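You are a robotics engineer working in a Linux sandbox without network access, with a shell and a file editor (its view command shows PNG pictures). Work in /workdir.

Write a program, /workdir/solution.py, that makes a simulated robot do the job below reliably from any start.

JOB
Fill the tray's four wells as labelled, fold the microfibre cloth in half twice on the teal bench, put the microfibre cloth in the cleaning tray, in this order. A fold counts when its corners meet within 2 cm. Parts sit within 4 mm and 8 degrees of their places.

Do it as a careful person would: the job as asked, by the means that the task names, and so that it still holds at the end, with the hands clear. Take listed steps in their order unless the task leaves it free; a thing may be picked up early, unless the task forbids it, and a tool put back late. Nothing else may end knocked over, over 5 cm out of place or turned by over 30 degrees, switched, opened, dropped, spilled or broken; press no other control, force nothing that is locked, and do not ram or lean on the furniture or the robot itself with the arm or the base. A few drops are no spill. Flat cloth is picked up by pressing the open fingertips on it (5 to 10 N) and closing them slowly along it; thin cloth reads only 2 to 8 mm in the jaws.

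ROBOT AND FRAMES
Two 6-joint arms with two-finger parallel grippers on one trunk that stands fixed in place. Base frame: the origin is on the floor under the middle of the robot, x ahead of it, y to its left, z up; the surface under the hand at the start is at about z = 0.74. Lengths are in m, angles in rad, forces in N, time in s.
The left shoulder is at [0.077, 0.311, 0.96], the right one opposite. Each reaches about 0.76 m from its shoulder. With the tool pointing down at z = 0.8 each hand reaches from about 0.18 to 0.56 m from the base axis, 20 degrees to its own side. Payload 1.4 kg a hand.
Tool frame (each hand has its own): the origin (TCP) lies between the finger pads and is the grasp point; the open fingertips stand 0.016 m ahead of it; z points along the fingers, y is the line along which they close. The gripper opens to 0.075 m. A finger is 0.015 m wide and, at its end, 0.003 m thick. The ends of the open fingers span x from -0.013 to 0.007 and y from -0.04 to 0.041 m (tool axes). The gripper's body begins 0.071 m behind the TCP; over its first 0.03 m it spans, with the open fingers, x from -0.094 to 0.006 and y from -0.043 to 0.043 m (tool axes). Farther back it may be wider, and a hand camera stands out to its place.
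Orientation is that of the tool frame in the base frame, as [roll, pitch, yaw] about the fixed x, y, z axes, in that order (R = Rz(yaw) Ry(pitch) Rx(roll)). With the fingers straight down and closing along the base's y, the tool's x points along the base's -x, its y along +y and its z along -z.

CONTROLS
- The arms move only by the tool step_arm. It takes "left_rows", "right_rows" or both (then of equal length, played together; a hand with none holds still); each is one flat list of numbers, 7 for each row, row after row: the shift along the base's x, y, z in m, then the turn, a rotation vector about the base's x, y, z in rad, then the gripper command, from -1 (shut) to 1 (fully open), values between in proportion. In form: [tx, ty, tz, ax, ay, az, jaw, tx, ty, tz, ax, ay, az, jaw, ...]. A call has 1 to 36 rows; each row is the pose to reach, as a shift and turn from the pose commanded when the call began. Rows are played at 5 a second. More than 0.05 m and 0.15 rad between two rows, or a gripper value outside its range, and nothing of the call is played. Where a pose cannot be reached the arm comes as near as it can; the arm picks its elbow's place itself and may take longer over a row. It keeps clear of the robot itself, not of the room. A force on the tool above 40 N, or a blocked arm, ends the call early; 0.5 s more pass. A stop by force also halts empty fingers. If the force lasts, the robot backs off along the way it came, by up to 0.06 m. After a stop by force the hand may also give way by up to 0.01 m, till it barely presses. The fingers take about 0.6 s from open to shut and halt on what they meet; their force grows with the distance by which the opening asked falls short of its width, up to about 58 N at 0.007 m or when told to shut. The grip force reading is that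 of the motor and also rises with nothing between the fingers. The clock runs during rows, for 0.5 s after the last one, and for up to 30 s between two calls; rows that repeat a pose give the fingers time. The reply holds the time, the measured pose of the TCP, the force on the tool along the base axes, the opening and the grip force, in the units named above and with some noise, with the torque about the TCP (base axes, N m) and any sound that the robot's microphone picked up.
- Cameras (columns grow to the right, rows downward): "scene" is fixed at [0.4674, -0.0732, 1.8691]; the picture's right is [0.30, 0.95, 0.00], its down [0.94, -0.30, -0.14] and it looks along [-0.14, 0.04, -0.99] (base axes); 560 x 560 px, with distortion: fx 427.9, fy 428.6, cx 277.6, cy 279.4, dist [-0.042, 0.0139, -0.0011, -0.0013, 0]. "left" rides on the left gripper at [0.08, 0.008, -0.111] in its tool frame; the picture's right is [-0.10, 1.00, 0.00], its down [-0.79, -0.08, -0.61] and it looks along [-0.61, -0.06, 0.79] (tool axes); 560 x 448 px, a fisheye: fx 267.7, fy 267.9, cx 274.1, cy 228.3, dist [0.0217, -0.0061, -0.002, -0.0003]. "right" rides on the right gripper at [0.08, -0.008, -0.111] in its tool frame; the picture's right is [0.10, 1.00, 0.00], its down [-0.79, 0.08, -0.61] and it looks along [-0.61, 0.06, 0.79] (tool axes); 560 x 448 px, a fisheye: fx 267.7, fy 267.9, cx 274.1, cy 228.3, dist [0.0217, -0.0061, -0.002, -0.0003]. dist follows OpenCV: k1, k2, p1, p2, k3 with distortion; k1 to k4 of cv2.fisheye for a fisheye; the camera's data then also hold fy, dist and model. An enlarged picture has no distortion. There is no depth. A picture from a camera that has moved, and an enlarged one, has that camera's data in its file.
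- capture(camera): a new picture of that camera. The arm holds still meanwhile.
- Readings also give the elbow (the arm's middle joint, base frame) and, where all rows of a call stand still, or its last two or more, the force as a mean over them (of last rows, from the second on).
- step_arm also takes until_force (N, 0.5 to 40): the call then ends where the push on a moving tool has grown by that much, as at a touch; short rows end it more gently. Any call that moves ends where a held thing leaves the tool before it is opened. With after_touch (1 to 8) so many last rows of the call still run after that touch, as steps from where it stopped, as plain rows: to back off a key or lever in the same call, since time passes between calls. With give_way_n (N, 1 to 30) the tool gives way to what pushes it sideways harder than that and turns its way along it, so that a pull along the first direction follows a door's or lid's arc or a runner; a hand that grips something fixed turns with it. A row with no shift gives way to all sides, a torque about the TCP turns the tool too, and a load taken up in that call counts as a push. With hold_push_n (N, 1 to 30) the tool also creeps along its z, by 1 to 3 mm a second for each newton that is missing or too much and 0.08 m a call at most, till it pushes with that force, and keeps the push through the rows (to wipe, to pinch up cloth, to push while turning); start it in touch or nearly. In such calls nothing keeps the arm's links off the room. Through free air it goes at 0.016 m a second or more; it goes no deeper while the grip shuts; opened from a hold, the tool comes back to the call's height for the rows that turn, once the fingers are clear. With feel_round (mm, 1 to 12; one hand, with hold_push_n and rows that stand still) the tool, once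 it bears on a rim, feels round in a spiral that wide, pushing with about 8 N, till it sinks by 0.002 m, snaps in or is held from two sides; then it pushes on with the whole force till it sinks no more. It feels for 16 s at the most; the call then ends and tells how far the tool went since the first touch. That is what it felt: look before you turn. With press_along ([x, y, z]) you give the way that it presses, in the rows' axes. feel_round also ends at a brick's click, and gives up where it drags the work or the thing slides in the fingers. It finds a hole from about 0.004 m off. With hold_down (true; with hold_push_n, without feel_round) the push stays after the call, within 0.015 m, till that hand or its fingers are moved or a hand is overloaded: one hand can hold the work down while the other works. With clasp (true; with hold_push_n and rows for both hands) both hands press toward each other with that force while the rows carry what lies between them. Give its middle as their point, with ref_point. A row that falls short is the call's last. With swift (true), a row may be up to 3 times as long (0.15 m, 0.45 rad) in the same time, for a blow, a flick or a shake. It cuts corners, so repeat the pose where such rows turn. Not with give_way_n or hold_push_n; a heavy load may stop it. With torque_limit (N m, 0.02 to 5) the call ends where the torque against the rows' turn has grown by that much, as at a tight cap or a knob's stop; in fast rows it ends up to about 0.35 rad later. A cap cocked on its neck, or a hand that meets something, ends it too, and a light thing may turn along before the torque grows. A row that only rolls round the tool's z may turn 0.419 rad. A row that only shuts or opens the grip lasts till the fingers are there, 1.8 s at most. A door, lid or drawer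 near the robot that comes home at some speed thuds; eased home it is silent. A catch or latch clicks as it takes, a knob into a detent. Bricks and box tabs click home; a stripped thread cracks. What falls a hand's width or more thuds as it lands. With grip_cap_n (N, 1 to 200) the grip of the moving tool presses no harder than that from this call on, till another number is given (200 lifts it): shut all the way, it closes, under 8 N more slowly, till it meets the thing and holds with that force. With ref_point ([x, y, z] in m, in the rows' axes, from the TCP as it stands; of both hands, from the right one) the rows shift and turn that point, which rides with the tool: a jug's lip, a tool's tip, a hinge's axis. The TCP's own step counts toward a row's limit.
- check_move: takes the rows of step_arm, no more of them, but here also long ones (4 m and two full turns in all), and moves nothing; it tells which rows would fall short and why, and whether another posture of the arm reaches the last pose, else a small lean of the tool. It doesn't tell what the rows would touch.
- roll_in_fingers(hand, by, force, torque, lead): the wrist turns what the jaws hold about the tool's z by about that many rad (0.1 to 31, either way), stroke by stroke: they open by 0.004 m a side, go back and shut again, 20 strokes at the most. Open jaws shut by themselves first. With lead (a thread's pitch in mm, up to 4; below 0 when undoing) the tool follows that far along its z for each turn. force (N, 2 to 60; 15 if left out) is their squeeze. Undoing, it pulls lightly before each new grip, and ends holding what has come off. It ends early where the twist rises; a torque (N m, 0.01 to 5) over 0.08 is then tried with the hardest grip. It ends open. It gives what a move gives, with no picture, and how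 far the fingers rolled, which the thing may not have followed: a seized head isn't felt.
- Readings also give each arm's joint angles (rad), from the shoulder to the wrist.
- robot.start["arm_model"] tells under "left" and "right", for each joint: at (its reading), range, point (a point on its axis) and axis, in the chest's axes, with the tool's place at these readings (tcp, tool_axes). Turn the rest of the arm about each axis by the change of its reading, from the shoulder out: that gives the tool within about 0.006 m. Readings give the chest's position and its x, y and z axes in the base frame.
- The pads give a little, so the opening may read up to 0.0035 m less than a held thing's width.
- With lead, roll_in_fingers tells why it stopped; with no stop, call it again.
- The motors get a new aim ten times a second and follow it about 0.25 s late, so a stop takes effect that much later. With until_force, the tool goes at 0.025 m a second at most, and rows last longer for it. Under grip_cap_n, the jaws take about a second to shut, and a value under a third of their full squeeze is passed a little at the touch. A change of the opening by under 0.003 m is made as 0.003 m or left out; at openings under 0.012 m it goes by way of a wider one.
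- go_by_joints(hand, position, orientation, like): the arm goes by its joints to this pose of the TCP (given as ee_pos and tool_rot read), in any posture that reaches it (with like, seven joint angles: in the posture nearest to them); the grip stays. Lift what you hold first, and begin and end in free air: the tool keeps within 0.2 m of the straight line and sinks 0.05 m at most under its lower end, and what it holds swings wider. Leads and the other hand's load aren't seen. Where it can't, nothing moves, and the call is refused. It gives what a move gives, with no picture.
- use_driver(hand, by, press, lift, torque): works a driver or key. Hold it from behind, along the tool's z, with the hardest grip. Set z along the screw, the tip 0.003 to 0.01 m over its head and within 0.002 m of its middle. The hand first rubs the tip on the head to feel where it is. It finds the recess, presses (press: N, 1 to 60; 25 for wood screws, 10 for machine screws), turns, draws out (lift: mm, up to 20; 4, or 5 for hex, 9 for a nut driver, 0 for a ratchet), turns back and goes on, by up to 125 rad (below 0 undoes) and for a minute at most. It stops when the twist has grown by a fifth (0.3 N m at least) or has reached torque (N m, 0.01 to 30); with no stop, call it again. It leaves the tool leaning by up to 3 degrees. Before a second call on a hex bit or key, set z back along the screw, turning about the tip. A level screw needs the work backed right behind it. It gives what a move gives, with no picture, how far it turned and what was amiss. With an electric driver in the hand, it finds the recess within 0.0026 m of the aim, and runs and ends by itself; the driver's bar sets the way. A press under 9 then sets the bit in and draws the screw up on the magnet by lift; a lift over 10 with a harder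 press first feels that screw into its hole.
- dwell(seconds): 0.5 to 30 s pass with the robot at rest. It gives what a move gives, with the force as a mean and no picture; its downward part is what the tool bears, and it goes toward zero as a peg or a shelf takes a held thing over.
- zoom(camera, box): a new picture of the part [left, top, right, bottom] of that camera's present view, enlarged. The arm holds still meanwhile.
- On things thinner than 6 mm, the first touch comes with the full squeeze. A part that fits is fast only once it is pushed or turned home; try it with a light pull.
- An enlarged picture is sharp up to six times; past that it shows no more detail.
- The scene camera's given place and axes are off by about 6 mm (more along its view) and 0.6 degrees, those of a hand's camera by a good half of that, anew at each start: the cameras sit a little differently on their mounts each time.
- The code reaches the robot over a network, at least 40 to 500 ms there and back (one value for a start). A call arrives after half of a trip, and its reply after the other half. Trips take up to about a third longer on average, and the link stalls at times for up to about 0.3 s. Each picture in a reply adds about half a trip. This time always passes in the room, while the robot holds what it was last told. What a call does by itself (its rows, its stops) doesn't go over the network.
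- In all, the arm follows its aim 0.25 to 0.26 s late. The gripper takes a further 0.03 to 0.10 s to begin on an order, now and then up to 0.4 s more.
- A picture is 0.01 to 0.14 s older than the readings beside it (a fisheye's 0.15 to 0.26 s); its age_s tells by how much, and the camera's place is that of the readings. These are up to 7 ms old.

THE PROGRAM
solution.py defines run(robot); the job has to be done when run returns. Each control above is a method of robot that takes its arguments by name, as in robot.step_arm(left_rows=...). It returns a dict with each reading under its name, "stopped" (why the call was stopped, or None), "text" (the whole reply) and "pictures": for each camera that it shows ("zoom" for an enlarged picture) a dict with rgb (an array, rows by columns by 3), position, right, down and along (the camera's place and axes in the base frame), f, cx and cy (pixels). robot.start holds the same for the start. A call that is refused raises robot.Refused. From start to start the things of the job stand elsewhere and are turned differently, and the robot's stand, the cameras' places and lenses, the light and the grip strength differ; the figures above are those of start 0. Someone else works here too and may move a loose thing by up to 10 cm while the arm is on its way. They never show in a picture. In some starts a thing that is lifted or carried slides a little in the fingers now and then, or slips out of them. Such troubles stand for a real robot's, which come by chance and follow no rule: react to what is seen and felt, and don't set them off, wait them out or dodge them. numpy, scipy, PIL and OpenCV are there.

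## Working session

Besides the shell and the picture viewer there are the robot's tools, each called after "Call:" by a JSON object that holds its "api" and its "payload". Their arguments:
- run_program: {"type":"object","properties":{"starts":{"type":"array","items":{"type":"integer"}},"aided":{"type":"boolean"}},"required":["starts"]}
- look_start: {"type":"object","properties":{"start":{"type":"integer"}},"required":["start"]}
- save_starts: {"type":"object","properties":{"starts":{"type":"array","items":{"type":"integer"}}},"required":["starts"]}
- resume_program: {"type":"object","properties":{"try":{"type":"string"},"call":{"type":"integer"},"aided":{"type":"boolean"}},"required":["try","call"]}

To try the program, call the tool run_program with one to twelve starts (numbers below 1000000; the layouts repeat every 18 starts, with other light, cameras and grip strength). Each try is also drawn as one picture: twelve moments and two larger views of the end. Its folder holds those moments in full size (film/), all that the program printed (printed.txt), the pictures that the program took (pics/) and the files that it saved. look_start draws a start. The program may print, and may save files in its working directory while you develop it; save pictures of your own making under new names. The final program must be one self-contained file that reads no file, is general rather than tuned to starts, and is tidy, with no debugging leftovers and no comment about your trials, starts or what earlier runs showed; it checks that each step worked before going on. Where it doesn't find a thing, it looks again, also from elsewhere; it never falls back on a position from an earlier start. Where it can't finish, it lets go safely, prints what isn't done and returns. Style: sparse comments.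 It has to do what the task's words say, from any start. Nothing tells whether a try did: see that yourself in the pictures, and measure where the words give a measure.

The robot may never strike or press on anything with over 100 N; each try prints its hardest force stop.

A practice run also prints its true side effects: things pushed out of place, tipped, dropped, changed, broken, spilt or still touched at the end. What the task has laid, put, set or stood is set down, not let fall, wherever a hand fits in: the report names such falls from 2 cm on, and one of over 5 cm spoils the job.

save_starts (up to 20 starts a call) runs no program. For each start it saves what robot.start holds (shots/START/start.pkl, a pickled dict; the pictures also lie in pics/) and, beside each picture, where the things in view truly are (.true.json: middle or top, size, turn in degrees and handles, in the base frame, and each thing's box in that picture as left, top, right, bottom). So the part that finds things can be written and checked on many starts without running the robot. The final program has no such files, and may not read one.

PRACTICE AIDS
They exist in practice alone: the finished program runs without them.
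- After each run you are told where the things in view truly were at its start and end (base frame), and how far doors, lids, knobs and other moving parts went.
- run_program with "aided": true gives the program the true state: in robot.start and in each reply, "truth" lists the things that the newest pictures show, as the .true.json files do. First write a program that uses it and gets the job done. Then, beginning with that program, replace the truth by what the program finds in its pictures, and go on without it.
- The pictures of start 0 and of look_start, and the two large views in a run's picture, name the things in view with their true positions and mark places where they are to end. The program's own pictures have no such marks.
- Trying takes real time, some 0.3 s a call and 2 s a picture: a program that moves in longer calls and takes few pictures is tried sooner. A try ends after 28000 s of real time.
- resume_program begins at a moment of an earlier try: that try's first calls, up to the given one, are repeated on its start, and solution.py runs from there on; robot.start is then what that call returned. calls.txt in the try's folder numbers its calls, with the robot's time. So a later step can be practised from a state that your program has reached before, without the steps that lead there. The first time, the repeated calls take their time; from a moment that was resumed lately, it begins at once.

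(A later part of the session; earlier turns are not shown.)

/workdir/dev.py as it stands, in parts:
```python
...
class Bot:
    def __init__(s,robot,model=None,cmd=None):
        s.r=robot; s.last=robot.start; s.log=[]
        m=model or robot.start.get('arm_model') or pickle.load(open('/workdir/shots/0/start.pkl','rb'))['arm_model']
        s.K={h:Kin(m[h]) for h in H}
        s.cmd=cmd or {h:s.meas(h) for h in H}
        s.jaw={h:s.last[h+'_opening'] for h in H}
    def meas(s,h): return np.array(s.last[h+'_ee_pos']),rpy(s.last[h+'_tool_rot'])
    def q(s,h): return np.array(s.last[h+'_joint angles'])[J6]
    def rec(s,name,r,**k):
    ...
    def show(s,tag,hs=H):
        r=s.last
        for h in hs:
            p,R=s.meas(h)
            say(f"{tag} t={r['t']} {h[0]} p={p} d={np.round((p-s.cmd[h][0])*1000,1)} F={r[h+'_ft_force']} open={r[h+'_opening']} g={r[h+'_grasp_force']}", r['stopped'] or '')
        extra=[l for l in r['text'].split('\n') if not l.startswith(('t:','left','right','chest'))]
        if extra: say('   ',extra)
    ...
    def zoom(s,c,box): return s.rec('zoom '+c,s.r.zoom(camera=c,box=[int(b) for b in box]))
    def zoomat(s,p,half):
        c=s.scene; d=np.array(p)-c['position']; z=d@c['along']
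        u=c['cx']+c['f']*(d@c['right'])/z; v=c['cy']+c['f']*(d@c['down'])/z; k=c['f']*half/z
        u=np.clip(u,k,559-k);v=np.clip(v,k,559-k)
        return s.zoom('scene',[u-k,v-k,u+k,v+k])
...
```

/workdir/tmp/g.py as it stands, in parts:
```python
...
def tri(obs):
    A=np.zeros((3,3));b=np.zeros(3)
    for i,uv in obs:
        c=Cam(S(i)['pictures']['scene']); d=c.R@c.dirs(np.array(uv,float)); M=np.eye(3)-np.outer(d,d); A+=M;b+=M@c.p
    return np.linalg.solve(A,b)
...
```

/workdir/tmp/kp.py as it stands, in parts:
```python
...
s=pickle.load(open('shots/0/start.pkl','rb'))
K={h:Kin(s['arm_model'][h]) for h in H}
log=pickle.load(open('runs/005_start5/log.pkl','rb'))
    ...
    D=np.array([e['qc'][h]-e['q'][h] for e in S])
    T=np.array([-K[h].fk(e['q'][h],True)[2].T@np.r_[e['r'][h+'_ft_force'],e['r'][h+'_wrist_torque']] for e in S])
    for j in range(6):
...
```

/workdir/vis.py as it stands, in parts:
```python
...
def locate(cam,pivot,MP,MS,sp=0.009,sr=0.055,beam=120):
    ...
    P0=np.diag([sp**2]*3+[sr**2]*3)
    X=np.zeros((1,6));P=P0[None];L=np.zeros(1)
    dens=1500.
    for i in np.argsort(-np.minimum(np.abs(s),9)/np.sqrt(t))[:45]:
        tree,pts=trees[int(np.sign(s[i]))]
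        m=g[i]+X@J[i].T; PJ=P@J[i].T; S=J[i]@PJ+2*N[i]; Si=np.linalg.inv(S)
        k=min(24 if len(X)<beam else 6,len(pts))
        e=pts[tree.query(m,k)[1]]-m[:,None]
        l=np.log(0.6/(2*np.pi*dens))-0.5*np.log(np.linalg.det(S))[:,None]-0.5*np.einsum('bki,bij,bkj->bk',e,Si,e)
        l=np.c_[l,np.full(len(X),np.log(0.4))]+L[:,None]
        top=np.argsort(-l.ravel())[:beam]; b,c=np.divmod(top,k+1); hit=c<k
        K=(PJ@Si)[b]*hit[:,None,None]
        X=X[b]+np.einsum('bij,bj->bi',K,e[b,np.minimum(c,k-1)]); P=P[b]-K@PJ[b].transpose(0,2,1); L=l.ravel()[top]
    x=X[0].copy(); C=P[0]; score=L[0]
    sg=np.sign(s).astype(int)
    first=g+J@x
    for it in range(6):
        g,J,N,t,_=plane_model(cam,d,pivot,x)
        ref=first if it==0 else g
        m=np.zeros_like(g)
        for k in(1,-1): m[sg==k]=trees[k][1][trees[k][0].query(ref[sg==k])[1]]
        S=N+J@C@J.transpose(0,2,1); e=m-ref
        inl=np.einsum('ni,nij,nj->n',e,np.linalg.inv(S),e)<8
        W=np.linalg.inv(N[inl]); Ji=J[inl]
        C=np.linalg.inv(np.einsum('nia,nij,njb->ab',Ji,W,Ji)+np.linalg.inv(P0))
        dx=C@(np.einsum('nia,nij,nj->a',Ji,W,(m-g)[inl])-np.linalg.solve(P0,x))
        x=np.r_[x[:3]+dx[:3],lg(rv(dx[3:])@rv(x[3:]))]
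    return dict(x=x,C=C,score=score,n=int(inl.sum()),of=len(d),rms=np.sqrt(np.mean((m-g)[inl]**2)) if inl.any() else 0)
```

View /workdir/tmp/a.png

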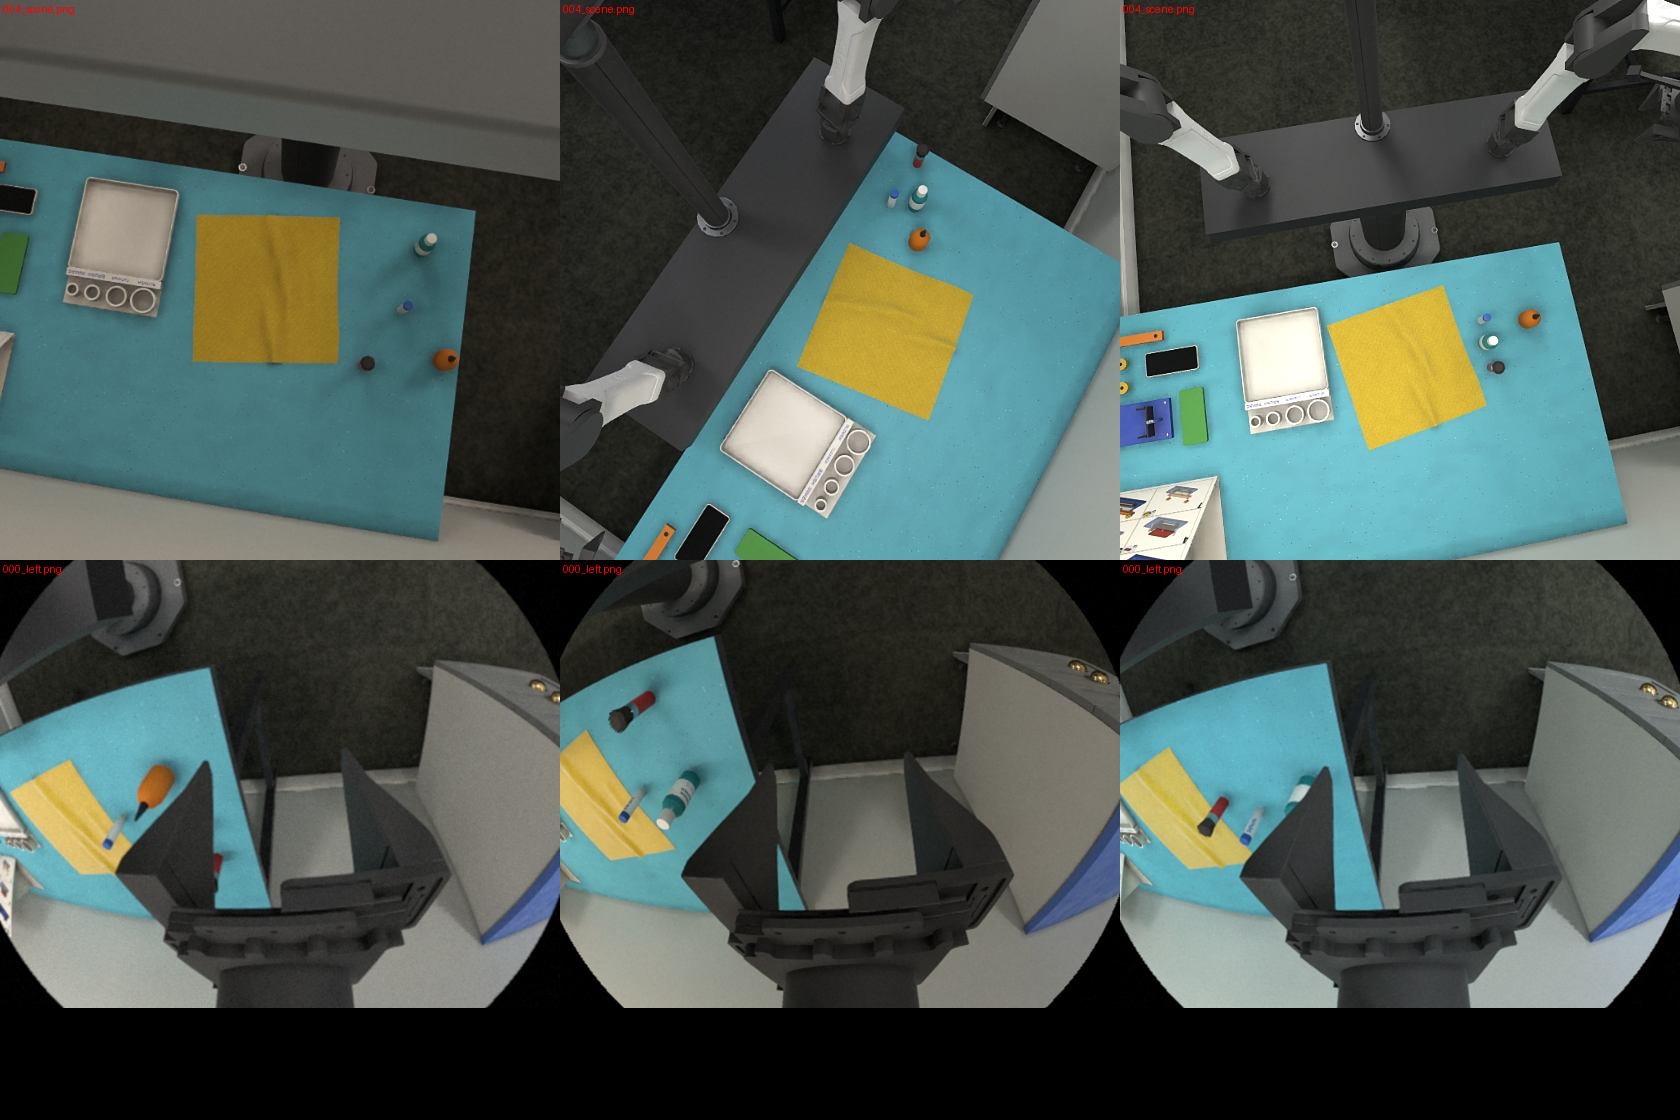

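```bash
mkdir -p /workdir/src; cd /workdir/src; cat > 10_base.py <<'EOF'
"""Fill the tray's wells, fold the cloth twice and lay it in the tray.

The scene camera maps the specks in the bench top. The hand cameras find themselves
on that map, which gives each arm's joint errors; all moves are planned in true poses.
"""
import cv2
import numpy as np
from scipy import ndimage
from scipy.optimize import least_squares
from scipy.spatial import cKDTree
from scipy.spatial.transform import Rotation

BENCH = 0.74
UP = np.array([0.0, 0.0, 1.0])
DOWN = np.diag([-1.0, 1.0, -1.0])
OPEN = 0.075
TIP = 0.016
JOINTS = [0, 1, 3, 4, 5, 6]


class Trouble(Exception):
    """A step that did not work."""


class OutOfReach(Trouble):
    """A move that the arm cannot make."""


# ---------------------------------------------------------------- geometry

def rot(v):
    return cv2.Rodrigues(np.asarray(v, float))[0]


def rotvec(R):
    return Rotation.from_matrix(R).as_rotvec()


def nearest_rotation(M):
    u, _, v = np.linalg.svd(np.asarray(M, float))
    return u @ v


def norm(v):
    return np.linalg.norm(v, axis=-1)


def unit(v):
    v = np.asarray(v, float)
    return v / (norm(v)[..., None] + 1e-12)


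def wrap(a):
    return (a + np.pi) % (2 * np.pi) - np.pi


def heading(a):
    return np.array([np.cos(a), np.sin(a), 0.0])


def bearing(v):
    return np.arctan2(v[1], v[0])


def at(p, z):
    return np.array([p[0], p[1], z])


def tool(yaw, tilt=0.0):
    """Fingers down, leaning by tilt toward the heading yaw, closing across it."""
    return rot([0, 0, yaw]) @ rot([0, -tilt, 0]) @ DOWN


def yaw_tilt(R):
    yaw = bearing(np.cross(R[:, 1], UP))
    return yaw, np.arctan2(R[:, 2] @ heading(yaw), -R[2, 2])


def skew(v):
    return np.cross(np.eye(3), np.asarray(v)[..., None, :])


def line(a, b, step=0.025, turn=0.1, rows=1):
    """Poses (position, rotation, opening) from after a up to b."""
    w = rotvec(b[1] @ a[1].T)
    n = int(max(rows, np.ceil(norm(b[0] - a[0]) / step), np.ceil(norm(w) / turn)))
    return [(a[0] + (b[0] - a[0]) * s, rot(w * s) @ a[1], a[2] + (b[2] - a[2]) * s)
            for s in np.arange(1, n + 1) / n]


def route(poses, **pace):
    return [p for a, b in zip(poses, poses[1:]) for p in line(a, b, **pace)]


class Chain:
    """Kinematics of one arm."""

    def __init__(self, model, chest):
        self.q0 = np.array(model['at'])[JOINTS]
        self.limits = np.array(model['range'])[JOINTS]
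        self.points = np.array(model['point'])[JOINTS] + chest
        self.axes = unit(np.array(model['axis'])[JOINTS])
        self.p0 = np.array(model['tcp']) + chest
        self.R0 = nearest_rotation(np.array(model['tool_axes']).T)

    def frames(self, q):
        R, t, points, axes = np.eye(3), np.zeros(3), [], []
        for point, axis, angle in zip(self.points, self.axes, q - self.q0):
            points.append(R @ point + t)
            axes.append(R @ axis)
            R = R @ rot(axis * angle)
            t = points[-1] - R @ point
        return R @ self.p0 + t, R @ self.R0, np.array(points), np.array(axes)

    def pose(self, q):
        return self.frames(q)[:2]

    def solve(self, p, R, q):
        """Joint angles for a pose, and how far they miss it."""
        for _ in range(30):
            now, turned, points, axes = self.frames(q)
            miss = np.r_[p - now, 0.2 * rotvec(R @ turned.T)]
            if np.abs(miss).max() < 3e-5:
                break
            J = np.vstack([np.cross(axes, now - points).T, 0.2 * axes.T])
            step = np.linalg.solve(J.T @ J + 1e-5 * np.eye(6), J.T @ miss)
            q = q + step * min(1.0, 0.4 / np.abs(step).max())
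            q[2] = max(q[2], 0.3)
        return q, norm(miss)

    def load(self, q):
        """Rough gravity torque on each joint."""
        p, _, points, axes = self.frames(q)
        centres = [points[0], (points[1] + points[2]) / 2, (points[2] + points[3]) / 2,
                   points[4], points[5], 0.7 * points[5] + 0.3 * p]
        masses = np.array([0.0, 1.2, 0.9, 0.4, 0.35, 0.7])
        levers = np.triu(np.ones((6, 6)))[..., None] * (np.array(centres) - points[:, None])
        return (axes * np.cross(masses @ levers, -9.8 * UP)).sum(1)


EOF
cat > 20_cam.py <<'EOF'
# ---------------------------------------------------------------- cameras

class View:
    """A picture with its camera."""

    def __init__(self, picture):
        self.rgb = picture['rgb']
        self.p = np.array(picture['position'], float)
        self.R = nearest_rotation(np.array([picture[k] for k in ('right', 'down', 'along')]).T)
        self.f = np.array([picture['f'], picture.get('fy', picture['f'])])
        self.c = np.array([picture['cx'], picture['cy']])
        self.model = picture.get('model')
        self.k = np.array(picture.get('dist', []), float)
        self.hand = None

    def _distort(self, x):
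        if self.model != 'radial':
            return x
        k, a, b = self.k, x[..., :1], x[..., 1:]
        r = np.minimum(a * a + b * b, 2.0)
        tangent = [2 * k[2] * a * b + k[3] * (r + 2 * a * a), 2 * k[3] * a * b + k[2] * (r + 2 * b * b)]
        return x * (1 + k[0] * r + k[1] * r ** 2 + k[4] * r ** 3) + np.concatenate(tangent, -1)

    def _fisheye(self, t):
        return 1 + sum(k * t ** (2 * i + 2) for i, k in enumerate(self.k))

    def project(self, points):
        X = (np.asarray(points, float) - self.p) @ self.R
        if self.model == 'fisheye':
            t = np.minimum(np.arctan2(norm(X[..., :2]), X[..., 2]), 1.6)[..., None]
            x = unit(X[..., :2]) * t * self._fisheye(t)
        else:
            x = self._distort(X[..., :2] / np.maximum(X[..., 2:], 1e-3))
        return x * self.f + self.c

    def rays(self, pixels):
        """Directions in the camera's axes."""
        d = (np.asarray(pixels, float) - self.c) / self.f
        if self.model == 'fisheye':
            t = r = norm(d)[..., None]
            for _ in range(6):
                t = r / self._fisheye(t)
            return np.concatenate([unit(d) * np.sin(t), np.cos(t)], -1)
        x = d
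        for _ in range(6):
            x = x + d - self._distort(x)
        return unit(np.concatenate([x, np.ones_like(x[..., :1])], -1))

    def ground(self, pixels, z=BENCH):
        d = self.rays(pixels) @ self.R.T
        return self.p + d * (z - self.p[2]) / np.minimum(d[..., 2:], -1e-3)

    def inside(self, pixels, margin=0):
        size = np.array(self.rgb.shape[1::-1])
        ok = ((pixels >= margin) & (pixels <= size - 1 - margin)).all(-1)
        return ok & (norm(pixels - self.c) < 285 - margin) if self.model == 'fisheye' else ok

    def box(self, points, margin=4):
        """A square zoom box round some points."""
        px = self.project(points).reshape(-1, 2)
        size = np.array(self.rgb.shape[1::-1]) - 1
        half = np.clip(np.ptp(px, axis=0).max() / 2 + margin, 35, size.min() / 2)
        mid = np.clip((px.min(0) + px.max(0)) / 2, half, size - half)
        return [int(v) for v in np.r_[mid - half, mid + half]]


def sample(image, pixels):
    flat = np.asarray(pixels, np.float32).reshape(-1, 2)
    padded = np.zeros((-(-len(flat) // 1000) * 1000, 2), np.float32)
    padded[:len(flat)] = flat
    out = cv2.remap(image, padded.reshape(-1, 1000, 2), None, cv2.INTER_LINEAR, borderMode=cv2.BORDER_REPLICATE)
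    return out.reshape(len(padded), -1)[:len(flat)].reshape(np.shape(pixels)[:-1] + image.shape[2:])


def channels(rgb, blur=3):
    return np.moveaxis(cv2.medianBlur(rgb, blur).astype(np.float32) + 2, -1, 0)


def teal(rgb):
    r, g, b = channels(rgb, 5)
    return (r < 0.82 * g) & (b > 0.75 * g) & (b < 1.4 * g) & (g > 40)


def specks(rgb, least):
    """Light and dark specks in the bench top: pixels and signed strengths."""
    bench = ndimage.binary_closing(teal(rgb), iterations=2).astype(np.uint8)
    bench = cv2.erode(bench, np.ones((11, 11), np.uint8), borderValue=0) > 0
    if bench.sum() < 500:
        return np.zeros((0, 2)), np.zeros(0)
    grey = np.log(rgb.astype(np.float32) @ np.float32([0.3, 0.4, 0.3]) + 8)
    d = cv2.GaussianBlur(grey, (0, 0), 1.1) - cv2.GaussianBlur(grey, (0, 0), 2.2)
    d /= 1.48 * np.median(np.abs(d[bench])) + 1e-6
    size = np.abs(d)
    y, x = np.nonzero(bench & (size > least) & (size >= cv2.dilate(size, np.ones((7, 7), np.uint8))))
    xx = d[y, x + 1] + d[y, x - 1] - 2 * d[y, x]
    yy = d[y + 1, x] + d[y - 1, x] - 2 * d[y, x]
    xy = (d[y + 1, x + 1] + d[y - 1, x - 1] - d[y + 1, x - 1] - d[y - 1, x + 1]) / 4
    round_ = xx * yy - xy ** 2 > 0.13 * (xx + yy) ** 2
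    x, y, xx, yy = x[round_], y[round_], xx[round_], yy[round_]
    return np.c_[x - (d[y, x + 1] - d[y, x - 1]) / (2 * xx), y - (d[y + 1, x] - d[y - 1, x]) / (2 * yy)], d[y, x]


def bench_hits(p, R, rays, pivot):
    """Where rays meet the bench, and how that follows a shift and a turn about pivot."""
    w = rays @ R.T
    fall = np.minimum(w[:, 2], -0.05)
    reach = (BENCH - p[2]) / fall
    hits = p + w * reach[:, None]
    A = np.tile(np.eye(3)[:2], (len(w), 1, 1))
    A[:, :, 2] = -w[:, :2] / fall[:, None]
    return hits[:, :2], np.concatenate([A, -A @ skew(hits - pivot)], 2), reach


def moved(p, R, x, pivot):
    return pivot + x[:3] + rot(x[3:]) @ (p - pivot), rot(x[3:]) @ R


class SpeckMap:
    """The bench's specks as the scene camera sees them."""

    def __init__(self, view):
        self.p, self.R = view.p, view.R
        self.rays, self.signs = np.zeros((0, 3)), np.zeros(0)
        self.place(self.p, self.R)

    def place(self, p, R):
        self.p, self.R = p, R
        self.xy, self.J, _ = bench_hits(p, R, self.rays, p)
        self.tree = cKDTree(np.c_[self.xy, self.signs])

    def add(self, view):
        pixels, strength = specks(view.rgb, 4.5)
        rays, signs = view.rays(pixels), np.sign(strength)
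        new = self.tree.query(np.c_[bench_hits(self.p, self.R, rays, self.p)[0], signs])[0] > 0.002
        self.rays, self.signs = np.vstack([self.rays, rays[new]]), np.r_[self.signs, signs[new]]
        self.place(self.p, self.R)

    def _search(self, hits, J, noise, signs, prior, beam=120):
        """Beam search over the pairings of specks, with a Kalman update for each."""
        X, P, score = np.zeros((1, 6)), prior[None], np.zeros(1)
        for hit, Ji, N, sign in zip(hits, J, noise, signs):
            guess = hit + X @ Ji.T
            PJ = P @ Ji.T
            S = Ji @ PJ + 2 * N
            W = np.linalg.inv(S)
            k = 24 if len(X) < beam else 6
            e = self.xy[self.tree.query(np.c_[guess, np.full(len(X), sign)], k)[1]] - guess[:, None]
            gain = np.log(6.4e-5) - 0.5 * (np.log(np.linalg.det(S))[:, None] + np.einsum('bki,bij,bkj->bk', e, W, e))
            gain = (np.c_[gain, np.full(len(X), np.log(0.4))] + score[:, None]).ravel()
            best = np.argsort(-gain)[:beam]
            b, c = np.divmod(best, k + 1)
            K = (PJ @ W)[b] * (c < k)[:, None, None]
            X = X[b] + np.einsum('bij,bj->bi', K, e[b, np.minimum(c, k - 1)])
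            P, score = P[b] - K @ PJ[b].transpose(0, 2, 1), gain[best]
        return X[0], P[0], score[0]

    def locate(self, view, pivot, shift, turn):
        """The camera's true pose, its information, and how it follows the scene camera's pose."""
        pixels, strength = specks(view.rgb, 3.8)
        if len(pixels) < 6 or len(self.xy) < 100:
            return None
        rays, signs = view.rays(pixels), np.sign(strength)
        hits, J, reach = bench_hits(view.p, view.R, rays, pivot)
        usable = (reach < 0.5) & (np.abs(J[:, :, 2]).max(1) < 3) & (self.tree.query(np.c_[hits, signs])[0] < 0.04)
        keep = [i for i in np.argsort(-np.minimum(np.abs(strength), 9) / np.sqrt(reach)) if usable[i]]
        if len(keep) < 6:
            return None
        rays, signs, hits, J, reach = rays[keep], signs[keep], hits[keep], J[keep], reach[keep]
        noise = J[:, :, :3] @ J[:, :, :3].transpose(0, 2, 1) * (reach[:, None, None] * 0.0026) ** 2
        noise += np.eye(2) * 0.0004 ** 2
        prior = np.diag(np.repeat([shift, turn], 3) ** 2)
        x, C, score = self._search(hits[:45], J[:45], noise[:45], signs[:45], prior)
        if score < (25 if turn > 0.02 else 12):
            return None
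        guess = hits + J @ x
        for _ in range(5):
            match = self.tree.query(np.c_[guess, signs])[1]
            e = self.xy[match] - guess
            good = np.einsum('ni,nij,nj->n', e, np.linalg.inv(noise + J @ C @ J.transpose(0, 2, 1)), e) < 8
            p, R = moved(view.p, view.R, x, pivot)
            hits, J, _ = bench_hits(p, R, rays, pivot + x[:3])
            JW = J[good].transpose(0, 2, 1) @ np.linalg.inv(noise[good])
            info = (JW @ J[good]).sum(0)
            C = np.linalg.inv(info + np.linalg.inv(prior))
            dx = C @ (np.einsum('nij,nj->i', JW, (self.xy[match] - hits)[good]) - np.linalg.solve(prior, x))
            x = np.r_[x[:3] + dx[:3], rotvec(rot(dx[3:]) @ rot(x[3:]))]
            guess = hits + J @ dx
        if good.sum() < 8:
            return None
        return moved(view.p, view.R, x, pivot), C, C @ (JW @ self.J[match[good]]).sum(0)


EOF
cat > 30_arm.py <<'EOF'
# ---------------------------------------------------------------- arms

# An arm's errors: joint offsets, sag under load and backlash, then the camera's seat.
ERROR_MEAN = np.r_[np.zeros(6), 0, 0.001, 0, 0.008, 0.008, 0, -0.003, -0.0015, -0.0005, -0.001, -0.003, -0.002,
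                   np.zeros(6)]
ERROR_SPREAD = np.r_[0.005, 0.012, 0.015, 0.05, 0.05, 0.05, 1e-5, 0.0007, 0.001, 0.003, 0.006, 0.003,
                     np.full(6, 0.001), np.full(3, 0.0006), np.full(3, 0.005)]
SCENE_SPREAD = np.array([0.006, 0.006, 0.012, 0.01, 0.01, 0.01])
WOBBLE = np.diag(np.repeat([0.0006, 0.0025], 3) ** 2)
FRICTION = np.array([0.008, 0.024, 0.021, 0.021, 0.019, 0.015])
FINGER_APEX = np.array([0.003, 0.0395, 0.0160])


class Arm:
    def __init__(self, name, start):
        self.name, self.side = name, 1 if name == 'left' else -1
        self.chain = Chain(start['arm_model'][name], np.array(start['chest position']))
        self.shoulder = self.chain.points[0]
        self.errors, self.fixes = ERROR_MEAN.copy(), []
        self.read(start)
        self.aim, self.jaw = self.q.copy(), self.opening
        self.way, self.droop = np.zeros(6), np.zeros(6)
        self.plain = View(start['pictures'][name])
        p, R = self.chain.pose(self.q)
        self.mount = R.T @ (self.plain.p - p), R.T @ self.plain.R

    def read(self, reply):
        p = np.array(reply[self.name + '_ee_pos'])
        R = Rotation.from_euler('xyz', reply[self.name + '_tool_rot']).as_matrix()
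        q = np.array(reply[self.name + '_joint angles'])[JOINTS]
        exact, miss = self.chain.solve(p, R, q)
        self.q = exact if miss < 1e-3 and np.abs(exact - q).max() < 0.01 else q
        self.opening = reply[self.name + '_opening']
        self.grip = reply[self.name + '_grasp_force']
        self.force = np.array(reply[self.name + '_ft_force'])

    def terms(self, q=None):
        q = self.q if q is None else q
        return np.array([np.ones(6), self.chain.load(q), np.tanh((self.aim - self.q - self.droop) / 0.005)])

    def pose(self):
        """The tool's true pose."""
        return self.chain.pose(self.q + (self.terms() * self.errors[:18].reshape(3, 6)).sum(0))

    def state(self):
        return (*self.pose(), self.jaw)

    def camera(self, p, R):
        return p + R @ (self.mount[0] + self.errors[18:21]), R @ rot(self.errors[21:]) @ self.mount[1]

    def view_from(self, p, R):
        self.plain.p, self.plain.R = self.camera(p, R)
        return self.plain

    def joints(self, p, R, near=None):
        """Readings at which the tool truly has this pose, or None."""
        if near is None:
            swing = self.side * -bearing(p - self.shoulder)
            roll = wrap(yaw_tilt(R)[0] - bearing(p - self.shoulder))
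            near = np.array([swing, 0.8, 1.2, 1.0, 1.57, self.side * roll])
        q, miss = self.chain.solve(p, R, near + self.errors[:6])
        q = q - self.errors[:6] - self.errors[6:12] * self.chain.load(q)
        room = np.minimum(q - self.chain.limits[:, 0], self.chain.limits[:, 1] - q)
        return q if miss < 5e-4 and room.min() > 0.02 and q[2] > 0.38 else None

    def misfit(self, fix):
        """How far a camera fix lies from the error model, and the model's gradient."""
        p, R, points, axes = self.chain.frames(fix['q'] + (fix['terms'] * self.errors[:18].reshape(3, 6)).sum(0))
        cp, cR = self.camera(p, R)
        turn = fix['pose'][1] @ cR.T
        miss = np.r_[fix['pose'][0] + turn @ (p - cp) - p, rotvec(turn)]
        J = np.vstack([np.cross(axes, p - points).T, axes.T])
        seat = np.block([[R, skew(cp - p) @ R], [np.zeros((3, 3)), R]])
        return miss, np.hstack([J * term for term in fix['terms']] + [seat])

    def aims(self, path):
        """Joint aims for a path: each joint is led by its friction."""
        q, way, out = self.q, np.clip((self.aim - self.q - self.droop) / FRICTION, -1, 1), []
        for p, R, jaw in path:
            target = self.joints(p, R, q)
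            if target is None:
                raise OutOfReach(f'the {self.name} hand cannot reach {np.round(p, 2)}')
            step = target - q
            way = np.where(np.abs(step) > 0.0015, np.sign(step), way)
            aim = target + self.droop + way * (FRICTION - self.errors[12:18])
            out.append((np.clip(aim, self.chain.limits[:, 0] + 0.002, self.chain.limits[:, 1] - 0.002), jaw))
            q = target
        return out


def finger_shift(view, mount):
    """Shift and roll of the camera's seat that put the open fingertips where they are seen."""
    p, R = mount
    centre = FINGER_APEX * [1, 0, 1]
    across = np.array([0.0, 1.0, 0.0])
    sight = unit((centre - p) * [1, 0, 1])
    back = np.cross(across, sight)
    back *= -np.sign(back[2])
    view.p, view.R = p, R
    span, found = np.arange(-0.012, 0.012, 0.0001), []
    grey = cv2.GaussianBlur(view.rgb.astype(np.float32).mean(2), (0, 0), 0.6)
    for side in (-1, 1):
        grid = centre + (side * FINGER_APEX[1] + span)[None, :, None] * across + span[:, None, None] * back
        patch = sample(grey, view.project(grid))
        dark, light = np.percentile(patch[-30:], 10), np.median(patch[:120])
        labels = ndimage.label(patch < (dark + light) / 2)[0]
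        finger = labels == np.bincount(labels[-1], minlength=2)[1:].argmax() + 1
        rows = np.nonzero(finger.sum(1) >= 10)[0]
        if light < 1.5 * dark + 8 or len(rows) < 50 or rows[0] < 30:
            return None
        y, x = np.nonzero(finger[rows[0]:rows[0] + 30])
        if not 700 < len(x) < 1500:
            return None
        found.append([side * FINGER_APEX[1] + span[0] + 0.0001 * x.mean(), span[0] + 0.0001 * (rows[0] + y.mean())])
    (y0, h0), (y1, h1) = found
    scale = 2 * FINGER_APEX[1] / (y1 - y0)
    seen = centre + (y0 + y1) / 2 * across + ((h0 + h1) / 2 - 0.0017) * back
    roll = rot(np.cross(unit((y1 - y0) * across + (h1 - h0) * back), across))
    return np.r_[centre - scale * roll @ (seen - p) - p, rotvec(roll)]


class Rig:
    """The robot, moved and read in true poses."""

    def __init__(self, robot):
        self.robot = robot
        self.left, self.right = self.arms = [Arm(name, robot.start) for name in ('left', 'right')]
        self.scene = View(robot.start['pictures']['scene'])
        self.map = SpeckMap(self.scene)
        self.calibrated = False

    def send(self, aims, **options):
        """Play joint aims; returns why the robot stopped, if it did."""
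        count = max(len(a) for a in aims.values())
        steps = [{arm: (arm.aim, arm.jaw) for arm in aims}]
        for i in range(count):
            last, goal = steps[-1], {arm: a[min(i, len(a) - 1)] for arm, a in aims.items()}
            parts = 1
            for arm in aims:
                (p0, R0), (p1, R1) = arm.chain.pose(last[arm][0]), arm.chain.pose(goal[arm][0])
                parts = max(parts, int(norm(p1 - p0) / 0.044) + 1, int(norm(rotvec(R1 @ R0.T)) / 0.135) + 1)
            steps += [{arm: (last[arm][0] + (goal[arm][0] - last[arm][0]) * k / parts, goal[arm][1]) for arm in aims}
                      for k in range(1, parts + 1)]
        for chunk in np.array_split(np.array(steps[1:]), -(-(len(steps) - 1) // 36)):
            rows = {}
            for arm in aims:
                p0, R0 = arm.chain.pose(arm.aim)
                poses = [(*arm.chain.pose(step[arm][0]), step[arm][1]) for step in chunk]
                rows[arm.name + '_rows'] = [float(v) for p, R, jaw in poses for v in
                                            (*(p - p0), *rotvec(R @ R0.T), np.clip(2 * jaw / OPEN - 1, -1, 1))]
            reply = self.robot.step_arm(**rows, **options)
            stop = reply['stopped'] or ('out of reach' if 'out of reach' in reply['text'] else None)
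            for arm in self.arms:
                before = arm.q
                arm.read(reply)
                if arm in aims:
                    self._track(arm, before, [step[arm] for step in chunk], stop, options)
                elif stop and 'measured one' in stop and f'{arm.name} hand' in stop:
                    arm.aim = arm.q.copy()
            if stop:
                return stop
        return None

    @staticmethod
    def _track(arm, before, steps, stop, options):
        """Keep account of the commanded joints and of how far the arm droops below them."""
        start, (arm.aim, arm.jaw) = arm.aim, steps[-1]
        if stop and "row's line" in stop:
            here = arm.chain.pose(arm.q)[0]
            ends = [start] + [step[0] for step in steps]
            dense = [a + (b - a) * s for a, b in zip(ends, ends[1:]) for s in np.linspace(0, 1, 10)]
            arm.aim = min(dense, key=lambda q: norm(arm.chain.pose(q)[0] - here))
        elif stop:
            arm.aim = arm.q.copy()
        elif not options:
            lag = arm.aim - arm.q - arm.droop
            last_step = steps[-1][0] - ([start] + [s[0] for s in steps if np.any(s[0] != steps[-1][0])])[-1]
            led = (np.abs(arm.q - before) > 0.003) & (lag * last_step > 0) & (np.abs(lag) > 0.4 * FRICTION)
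            arm.droop += np.where(led | (np.abs(lag) > FRICTION), 0.7 * (lag - np.sign(lag) * FRICTION), 0)
        if stop:
            arm.jaw = arm.opening if steps[-1][1] > arm.opening else max(steps[-1][1], 0.0)

    def play(self, paths, rest=1, **options):
        aims = {}
        for arm, path in paths.items():
            before = path[-2] if len(path) > 1 else arm.state()
            ease = [line(before, path[-1], 1, 1, 10)[i] for i in (5, 8, 9)]
            far = norm(path[-1][0] - before[0]) > 0.008 or norm(rotvec(path[-1][1] @ before[1].T)) > 0.03
            aims[arm] = arm.aims(path[:-1] + ease if far else path)
        count = max(len(a) for a in aims.values()) + rest
        return self.send({arm: a + a[-1:] * (count - len(a)) for arm, a in aims.items()}, **options)

    def move(self, arm, p=None, R=None, jaw=None, step=0.025, **options):
        now = arm.state()
        goal = [a if b is None else b for a, b in zip(now, (p, R, jaw))]
        return self.play({arm: line(now, goal, step)}, **options)

    def settle(self, goals, within=0.001, tries=4):
        """Nudge hands onto their poses."""
        for _ in range(tries):
            off = {arm: goal for arm, goal in goals.items() if norm(arm.pose()[0] - goal[0]) > within
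                   or norm(rotvec(goal[1] @ arm.pose()[1].T)) > 8 * within}
            if not off:
                return
            self.play({arm: [(*goal[:2], arm.jaw)] for arm, goal in off.items()})

    def swing(self, goals):
        """Go by the joints through free air."""
        aims = {}
        for arm, (p, R, jaw) in goals.items():
            q = arm.joints(p, R)
            if q is None:
                raise OutOfReach(f'the {arm.name} hand cannot reach {np.round(p, 2)}')
            q = q + arm.droop + np.sign(q - arm.q) * FRICTION
            n = max(2, int(np.abs(q - arm.aim).max() / 0.085) + 2)
            shares = np.sin(np.linspace(0, np.pi / 2, n + 1)[1:]) * 0.5 + np.arange(1, n + 1) / n * 0.5
            aims[arm] = [(arm.aim + (q - arm.aim) * s, jaw) for s in (*shares, 1, 1)]
        return self.send(aims)

    def grip(self, jaws, rows=3, rest=2, **options):
        return self.send({arm: [(arm.aim, arm.jaw + (jaw - arm.jaw) * min(1, k / rows)) for k in range(1, rows + rest + 1)]
                          for arm, jaw in jaws.items()}, **options)

    def overhead(self, points=None):
        """The scene camera's picture, or the part of it round some points."""
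        if points is None:
            view = View(self.robot.capture(camera='scene')['pictures']['scene'])
        else:
            view = View(self.robot.zoom(camera='scene', box=self.scene.box(points))['pictures']['zoom'])
        view.p, view.R = self.map.p, self.map.R
        return view

    def look(self, arm, points=None):
        """A hand camera's picture, whole (which also refines the arm's model) or round some points."""
        if points is None:
            view = View(self.robot.capture(camera=arm.name)['pictures'][arm.name])
        else:
            box = arm.view_from(*arm.pose()).box(points)
            view = View(self.robot.zoom(camera=arm.name, box=box)['pictures']['zoom'])
        view.p, view.R = arm.camera(*arm.pose())
        if points is None:
            spread = (0.004, 0.015) if len(arm.fixes) > 2 else (0.01, 0.055)
            found = self.map.locate(view, arm.pose()[0], *spread)
            if found:
                arm.fixes.append(dict(q=arm.q, terms=arm.terms(), pose=found[0], C=found[1], follows=found[2],
                                      pivot=arm.pose()[0]))
                del arm.fixes[14:-30]
                self.fit([arm])
                view.p, view.R = arm.camera(*arm.pose())
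        view.hand = (*arm.pose(), arm.opening)
        return view

    def fit(self, arms):
        """Fit the arms' errors to their fixes; until calibrated, the scene camera's pose too."""
        size = len(ERROR_MEAN)
        spread = np.r_[np.tile(ERROR_SPREAD, len(arms)), SCENE_SPREAD * (1e-4 if self.calibrated else 1)]
        scene = np.zeros(6)
        for _ in range(2 if self.calibrated else 4):
            H = np.diag(spread ** -2.0)
            g = -H @ np.concatenate([arm.errors - ERROR_MEAN for arm in arms] + [scene])
            for i, arm in enumerate(arms):
                for fix in arm.fixes:
                    miss, J = arm.misfit(fix)
                    miss = miss + fix['follows'] @ scene
                    A = np.zeros((6, len(spread)))
                    A[:, i * size:(i + 1) * size], A[:, -6:] = J, -fix['follows']
                    W = np.linalg.inv(fix['C'] + WOBBLE)
                    if self.calibrated:
                        W /= max(1.0, miss @ W @ miss / 15)
                    H, g = H + A.T @ W @ A, g + A.T @ W @ miss
            step = np.linalg.solve(H, g)
            for i, arm in enumerate(arms):
                arm.errors = arm.errors + step[i * size:(i + 1) * size]
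            scene = scene + step[-6:]
        return scene

    def park(self, *arms):
        self.rise(*arms)
        self.swing({arm: (np.array([0.13, 0.57 * arm.side, 1.0]), tool(1.2 * arm.side), arm.jaw) for arm in arms})

    def rise(self, *arms, height=0.93):
        """Lift hands straight up, drawing in and leaning out as far as the reach needs."""
        paths = {}
        for arm in arms:
            path = [arm.state()]
            while path[-1][0][2] < height - 0.005:
                p, R, jaw = path[-1]
                out = unit(at(p - arm.shoulder, 0))
                ways = [(p + 0.02 * UP - pull * out, rot(lean * np.cross(out, UP)) @ R, jaw)
                        for pull, lean in ((0, 0), (0, 0.04), (0.01, 0.06), (0.025, 0.08), (-0.01, -0.06))]
                way = next((w for w in ways if arm.joints(w[0], w[1]) is not None), None)
                if way is None:
                    break
                path.append(way)
            if len(path) > 1:
                paths[arm] = path[1:]
        if paths:
            self.play(paths, rest=0)

    def survey(self):
        """Add the bench's specks within reach to the map."""
        self.scene = whole = self.overhead()
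        bench = teal(whole.rgb)
        half = 0.21 * whole.f[0] / (whole.p[2] - BENCH)
        pixels = np.argwhere(bench)[::37, ::-1]
        places = whole.ground(pixels)
        pixels = pixels[(places[:, 0] < 0.9) & (np.abs(places[:, 1]) < 0.58)]
        total = len(pixels)
        while len(pixels) > 0.04 * total:
            centres = np.clip(pixels[::7], half, np.array(bench.shape[::-1]) - 1 - half)
            covered = np.abs(pixels[None] - centres[:, None]).max(2) < half - 2
            best = covered.sum(1).argmax()
            if not covered[best].any():
                break
            box = [int(v) for v in np.r_[centres[best] - half, centres[best] + half]]
            self.map.add(View(self.robot.zoom(camera='scene', box=box)['pictures']['zoom']))
            pixels = pixels[~covered[best]]

    def calibrate(self):
        """Find the arms' joint errors, the cameras' seats and the scene camera's true pose."""
        self.park(*self.arms)
        self.survey()
        seats = {arm: [] for arm in self.arms}
        stations = [(0.40, 0.33, 0.93, -0.5, 0.25), (0.55, 0.27, 0.92, 0.1, 0.55), (0.47, 0.15, 0.91, 0.5, 0.35),
                    (0.44, 0.17, 0.90, -0.9, 0.15), (0.34, 0.19, 0.91, 0.0, 0.05), (0.50, 0.20, 0.90, -0.2, 0.35),
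                    (0.48, 0.28, 0.91, -0.7, 0.35), (0.38, 0.22, 0.92, 0.3, 0.2)]
        for n, (x, y, z, yaw, tilt) in enumerate(stations):
            if n >= 5 and all(len(arm.fixes) >= 4 and len(seats[arm]) >= 2 for arm in self.arms):
                break
            self.swing({arm: (np.array([x, y * arm.side, z]), tool(yaw * arm.side, tilt), OPEN) for arm in self.arms})
            for arm in self.arms:
                self.look(arm)
                if len(seats[arm]) < 3:
                    p, R = arm.pose()
                    seat = finger_shift(self.look(arm, p + np.array([[0, 0.052, TIP], [0, -0.052, TIP]]) @ R.T), arm.mount)
                    if seat is not None:
                        seats[arm].append(seat)
        for arm in self.arms:
            if len(arm.fixes) < 3:
                raise Trouble(f'the {arm.name} camera does not find the bench')
            if seats[arm]:
                seat = np.median(seats[arm], axis=0)
                arm.mount = arm.mount[0] + seat[:3], rot(seat[3:]) @ arm.mount[1]
            arm.seats = seats[arm]  #DEV
        scene = self.fit(self.arms)
        self.map.place(*moved(self.map.p, self.map.R, scene, self.map.p))
        self.scene.p, self.scene.R = self.map.p, self.map.R
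        for arm in self.arms:
            for fix in arm.fixes:
                fix['pose'] = moved(*fix['pose'], fix['follows'] @ scene, fix['pivot'])
        self.calibrated = True


EOF
cat > ../harness.py <<'EOF'
import pickle, numpy as np, time, traceback, os, glob
np.set_printoptions(precision=4,suppress=True,linewidth=200)
def say(*a):
    with open('dev.txt','a') as f: print(*a,file=f)
class Spy:
    def __init__(s,r): s.r=r; s.start=r.start; s.Refused=r.Refused; s.n=0; s.truth={}; s.t=0; s.keep(r.start)
    def keep(s,x):
        for t in x.get('truth',[]) or []: s.truth[t['name']]=t
        s.t=x.get('t',s.t)
    def __getattr__(s,name):
        if name.startswith('__'): raise AttributeError(name)
        f=getattr(s.r,name)
        def g(**k):
            x=f(**k); s.n+=1; s.keep(x); s.last=x
            extra=[l for l in x['text'].split('\n') if not l.startswith(('t:','left_','right_','chest','left joints','right joints','taken','every row')) and 'times;' not in l]
            if extra: say(f'   [{s.n} {name} t={s.t}]',extra)
            return x
        return g
def checkpoint(obj,rig,tag):
    r=rig.robot; rig.robot=None
    pickle.dump(obj,open(f'cp_{tag}.pkl','wb')); rig.robot=r
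    say('CHECKPOINT',tag,'call',r.n,'t',r.t)
EOF
cat > ../build.sh <<'EOF'
#!/bin/bash
cd /workdir
cat src/[1-8]*.py > core.py
EOF
chmod +x ../build.sh; ../build.sh; cd ..; cat > solution.py <<'EOF'
import sys; sys.path.insert(0,'/workdir')
from core import *
from harness import *
def run(robot):
    rig=Rig(Spy(robot)); t0=time.process_time()
    rig.calibrate()
    say('cpu',time.process_time()-t0,'map',len(rig.map.xy))
    for a in rig.arms:
        say(a.name,'seats',*[np.round(s*1e3,2) for s in a.seats]); say(' err',np.round(a.errors*1e3,1))
        say(' mount',a.mount[0])
        for f in a.fixes: say('   miss',np.round(a.misfit(f)[0]*1e3,1))
    checkpoint(rig,rig,'cal')
    # scene camera check against truth
    rig.park(*rig.arms)
    v=rig.overhead(); T=rig.robot.truth; C=np.array(T['microfibre cloth']['own_corners'])
    v=rig.overhead(C+(C-C.mean(0))*0.2); pickle.dump((v,C),open('cloth.pkl','wb'))
    rng=np.random.default_rng(0); a=rig.right
    rig.swing({a:(np.array([0.4,-0.2,0.92]),tool(0,0.2),OPEN)})
    for k in range(6):
        p=np.array([rng.uniform(0.35,0.5),rng.uniform(-0.3,-0.05),rng.uniform(0.82,0.88)]); R=tool(rng.uniform(-0.3,0.7),0.4)
        rig.move(a,p,R); e=[a.pose()[0]-p]
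        for i in range(3):
            rig.settle({a:(p,R)},0.0005,1); e.append(a.pose()[0]-p)
        n=len(a.fixes); old=a.errors; rig.look(a); new=a.errors; a.errors=old
        say('goal',np.round(norm(np.array(e))*1e3,1),'droop',np.round(a.droop*1e3),'pred miss',np.round(a.misfit(a.fixes[-1])[0]*1e3,1) if len(a.fixes)>n else None); a.errors=new
EOF
python3 -c "
from core import *
import pickle
s=pickle.load(open('shots/0/start.pkl','rb'))
for n in ('left','right'):
    a=Arm(n,s); print(a.mount)
    for x, y, z, yaw, tilt in [(0.13,0.57,1,1.2,0),(0.40, 0.33, 0.93, -0.5, 0.25), (0.55, 0.27, 0.92, 0.1, 0.55), (0.47, 0.15, 0.91, 0.5, 0.35),(0.44, 0.17, 0.90, -0.9, 0.15), (0.34, 0.19, 0.91, 0.0, 0.05), (0.50, 0.20, 0.90, -0.2, 0.35),(0.48, 0.28, 0.91, -0.7, 0.35), (0.38, 0.22, 0.92, 0.3, 0.2)]:
        print(a.joints(np.array([x,y*a.side,z]),tool(yaw*a.side,tilt)))
log=pickle.load(open('runs/005_start5/log.pkl','rb'))
s=log[0]['r']
for e in log:
    if e['name'] in('zoom left','zoom right') and e['open'][e['name'][5:]]>0.07:
        a=Arm(e['name'][5:],s); r=finger_shift(View(e['r']['pictures']['zoom']),a.mount); print(e['name'],None if r is None else np.round(r*1e3,2))
"
```

```text
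(array([ 0.08095262,  0.00776165, -0.11192398]), array([[-0.09682127, -0.7862318 , -0.61029927],
       [ 0.99530015, -0.07759294, -0.0579391 ],
       [-0.00180135, -0.6130407 ,  0.79004928]]))
[-1.30068934  0.1890735   1.531512    1.41445694  1.57080919 -0.10068827]
[-0.08492226  0.21766021  1.7581966   0.9460008   1.4334068  -0.57047887]
[0.07951347 0.5269276  1.42928548 0.62589038 1.6645153  0.1534905 ]
[0.37869148 0.54746474 1.37698138 0.97551236 1.83871253 0.84780893]
[ 0.35417409  0.54614853  1.41539418  1.04049462  1.49305679 -0.5408301 ]
[0.33579707 0.24926624 1.80871353 1.02877214 1.58705938 0.33540957]
[0.22473346 0.55695608 1.41216045 0.80829866 1.57924466 0.02323549]
[ 0.02478329  0.46087768  1.51302415  0.87737665  1.35408873 -0.64493414]
[0.23000951 0.21989462 1.79496961 0.94416995 1.67150105 0.52127332]
(array([ 0.08021486, -0.00706352, -0.11002385]), array([[ 9.64663426e-02, -7.86621085e-01, -6.09853682e-01],
       [ 9.95336237e-01,  7.61497770e-02,  5.92198216e-02],
       [-1.43338410e-04, -6.12722189e-01,  7.90298361e-01]]))
[-1.30094771  0.19019437  1.5302843   1.41428129  1.57090874 -0.10092056]
[-0.08601028  0.21764767  1.758286    0.94579835  1.43327171 -0.57152204]
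[0.07870161 0.52670763 1.42973047 0.62532706 1.66412268 0.15283394]
[0.37794277 0.54653903 1.37858653 0.97433959 1.8385796  0.84707376]
[ 0.35335464  0.54544276  1.416578    1.03980934  1.49305243 -0.54161678]
[0.33476639 0.24847285 1.8098078  1.02818541 1.58708715 0.33440588]
[0.22392629 0.55645806 1.41304124 0.80764121 1.579021   0.02251029]
[ 0.02389043  0.46078339  1.51321567  0.87719855  1.35392952 -0.64577876]
[0.22896746 0.21924675 1.79589176 0.94351447 1.67137557 0.52026758]
zoom right [-4.08  1.34 -3.94 -1.3   0.    2.1 ]
zoom right [-4.05  1.37 -3.9  -1.81  0.    2.93]
zoom right [-4.03  1.36 -3.94 -1.87  0.    3.03]
zoom right None
zoom right [-4.1   1.35 -3.91 -1.38  0.    2.24]
zoom left [ 2.18  1.32 -1.59 -0.78  0.    1.3 ]
zoom right [-4.17  1.32 -3.95 -2.35  0.    3.81]
zoom right None
zoom right None
zoom left [ 2.21  1.31 -1.54 -0.23  0.    0.39]
zoom left None
zoom left None
zoom left [ 2.2   1.31 -1.53 -0.26  0.    0.43]
```

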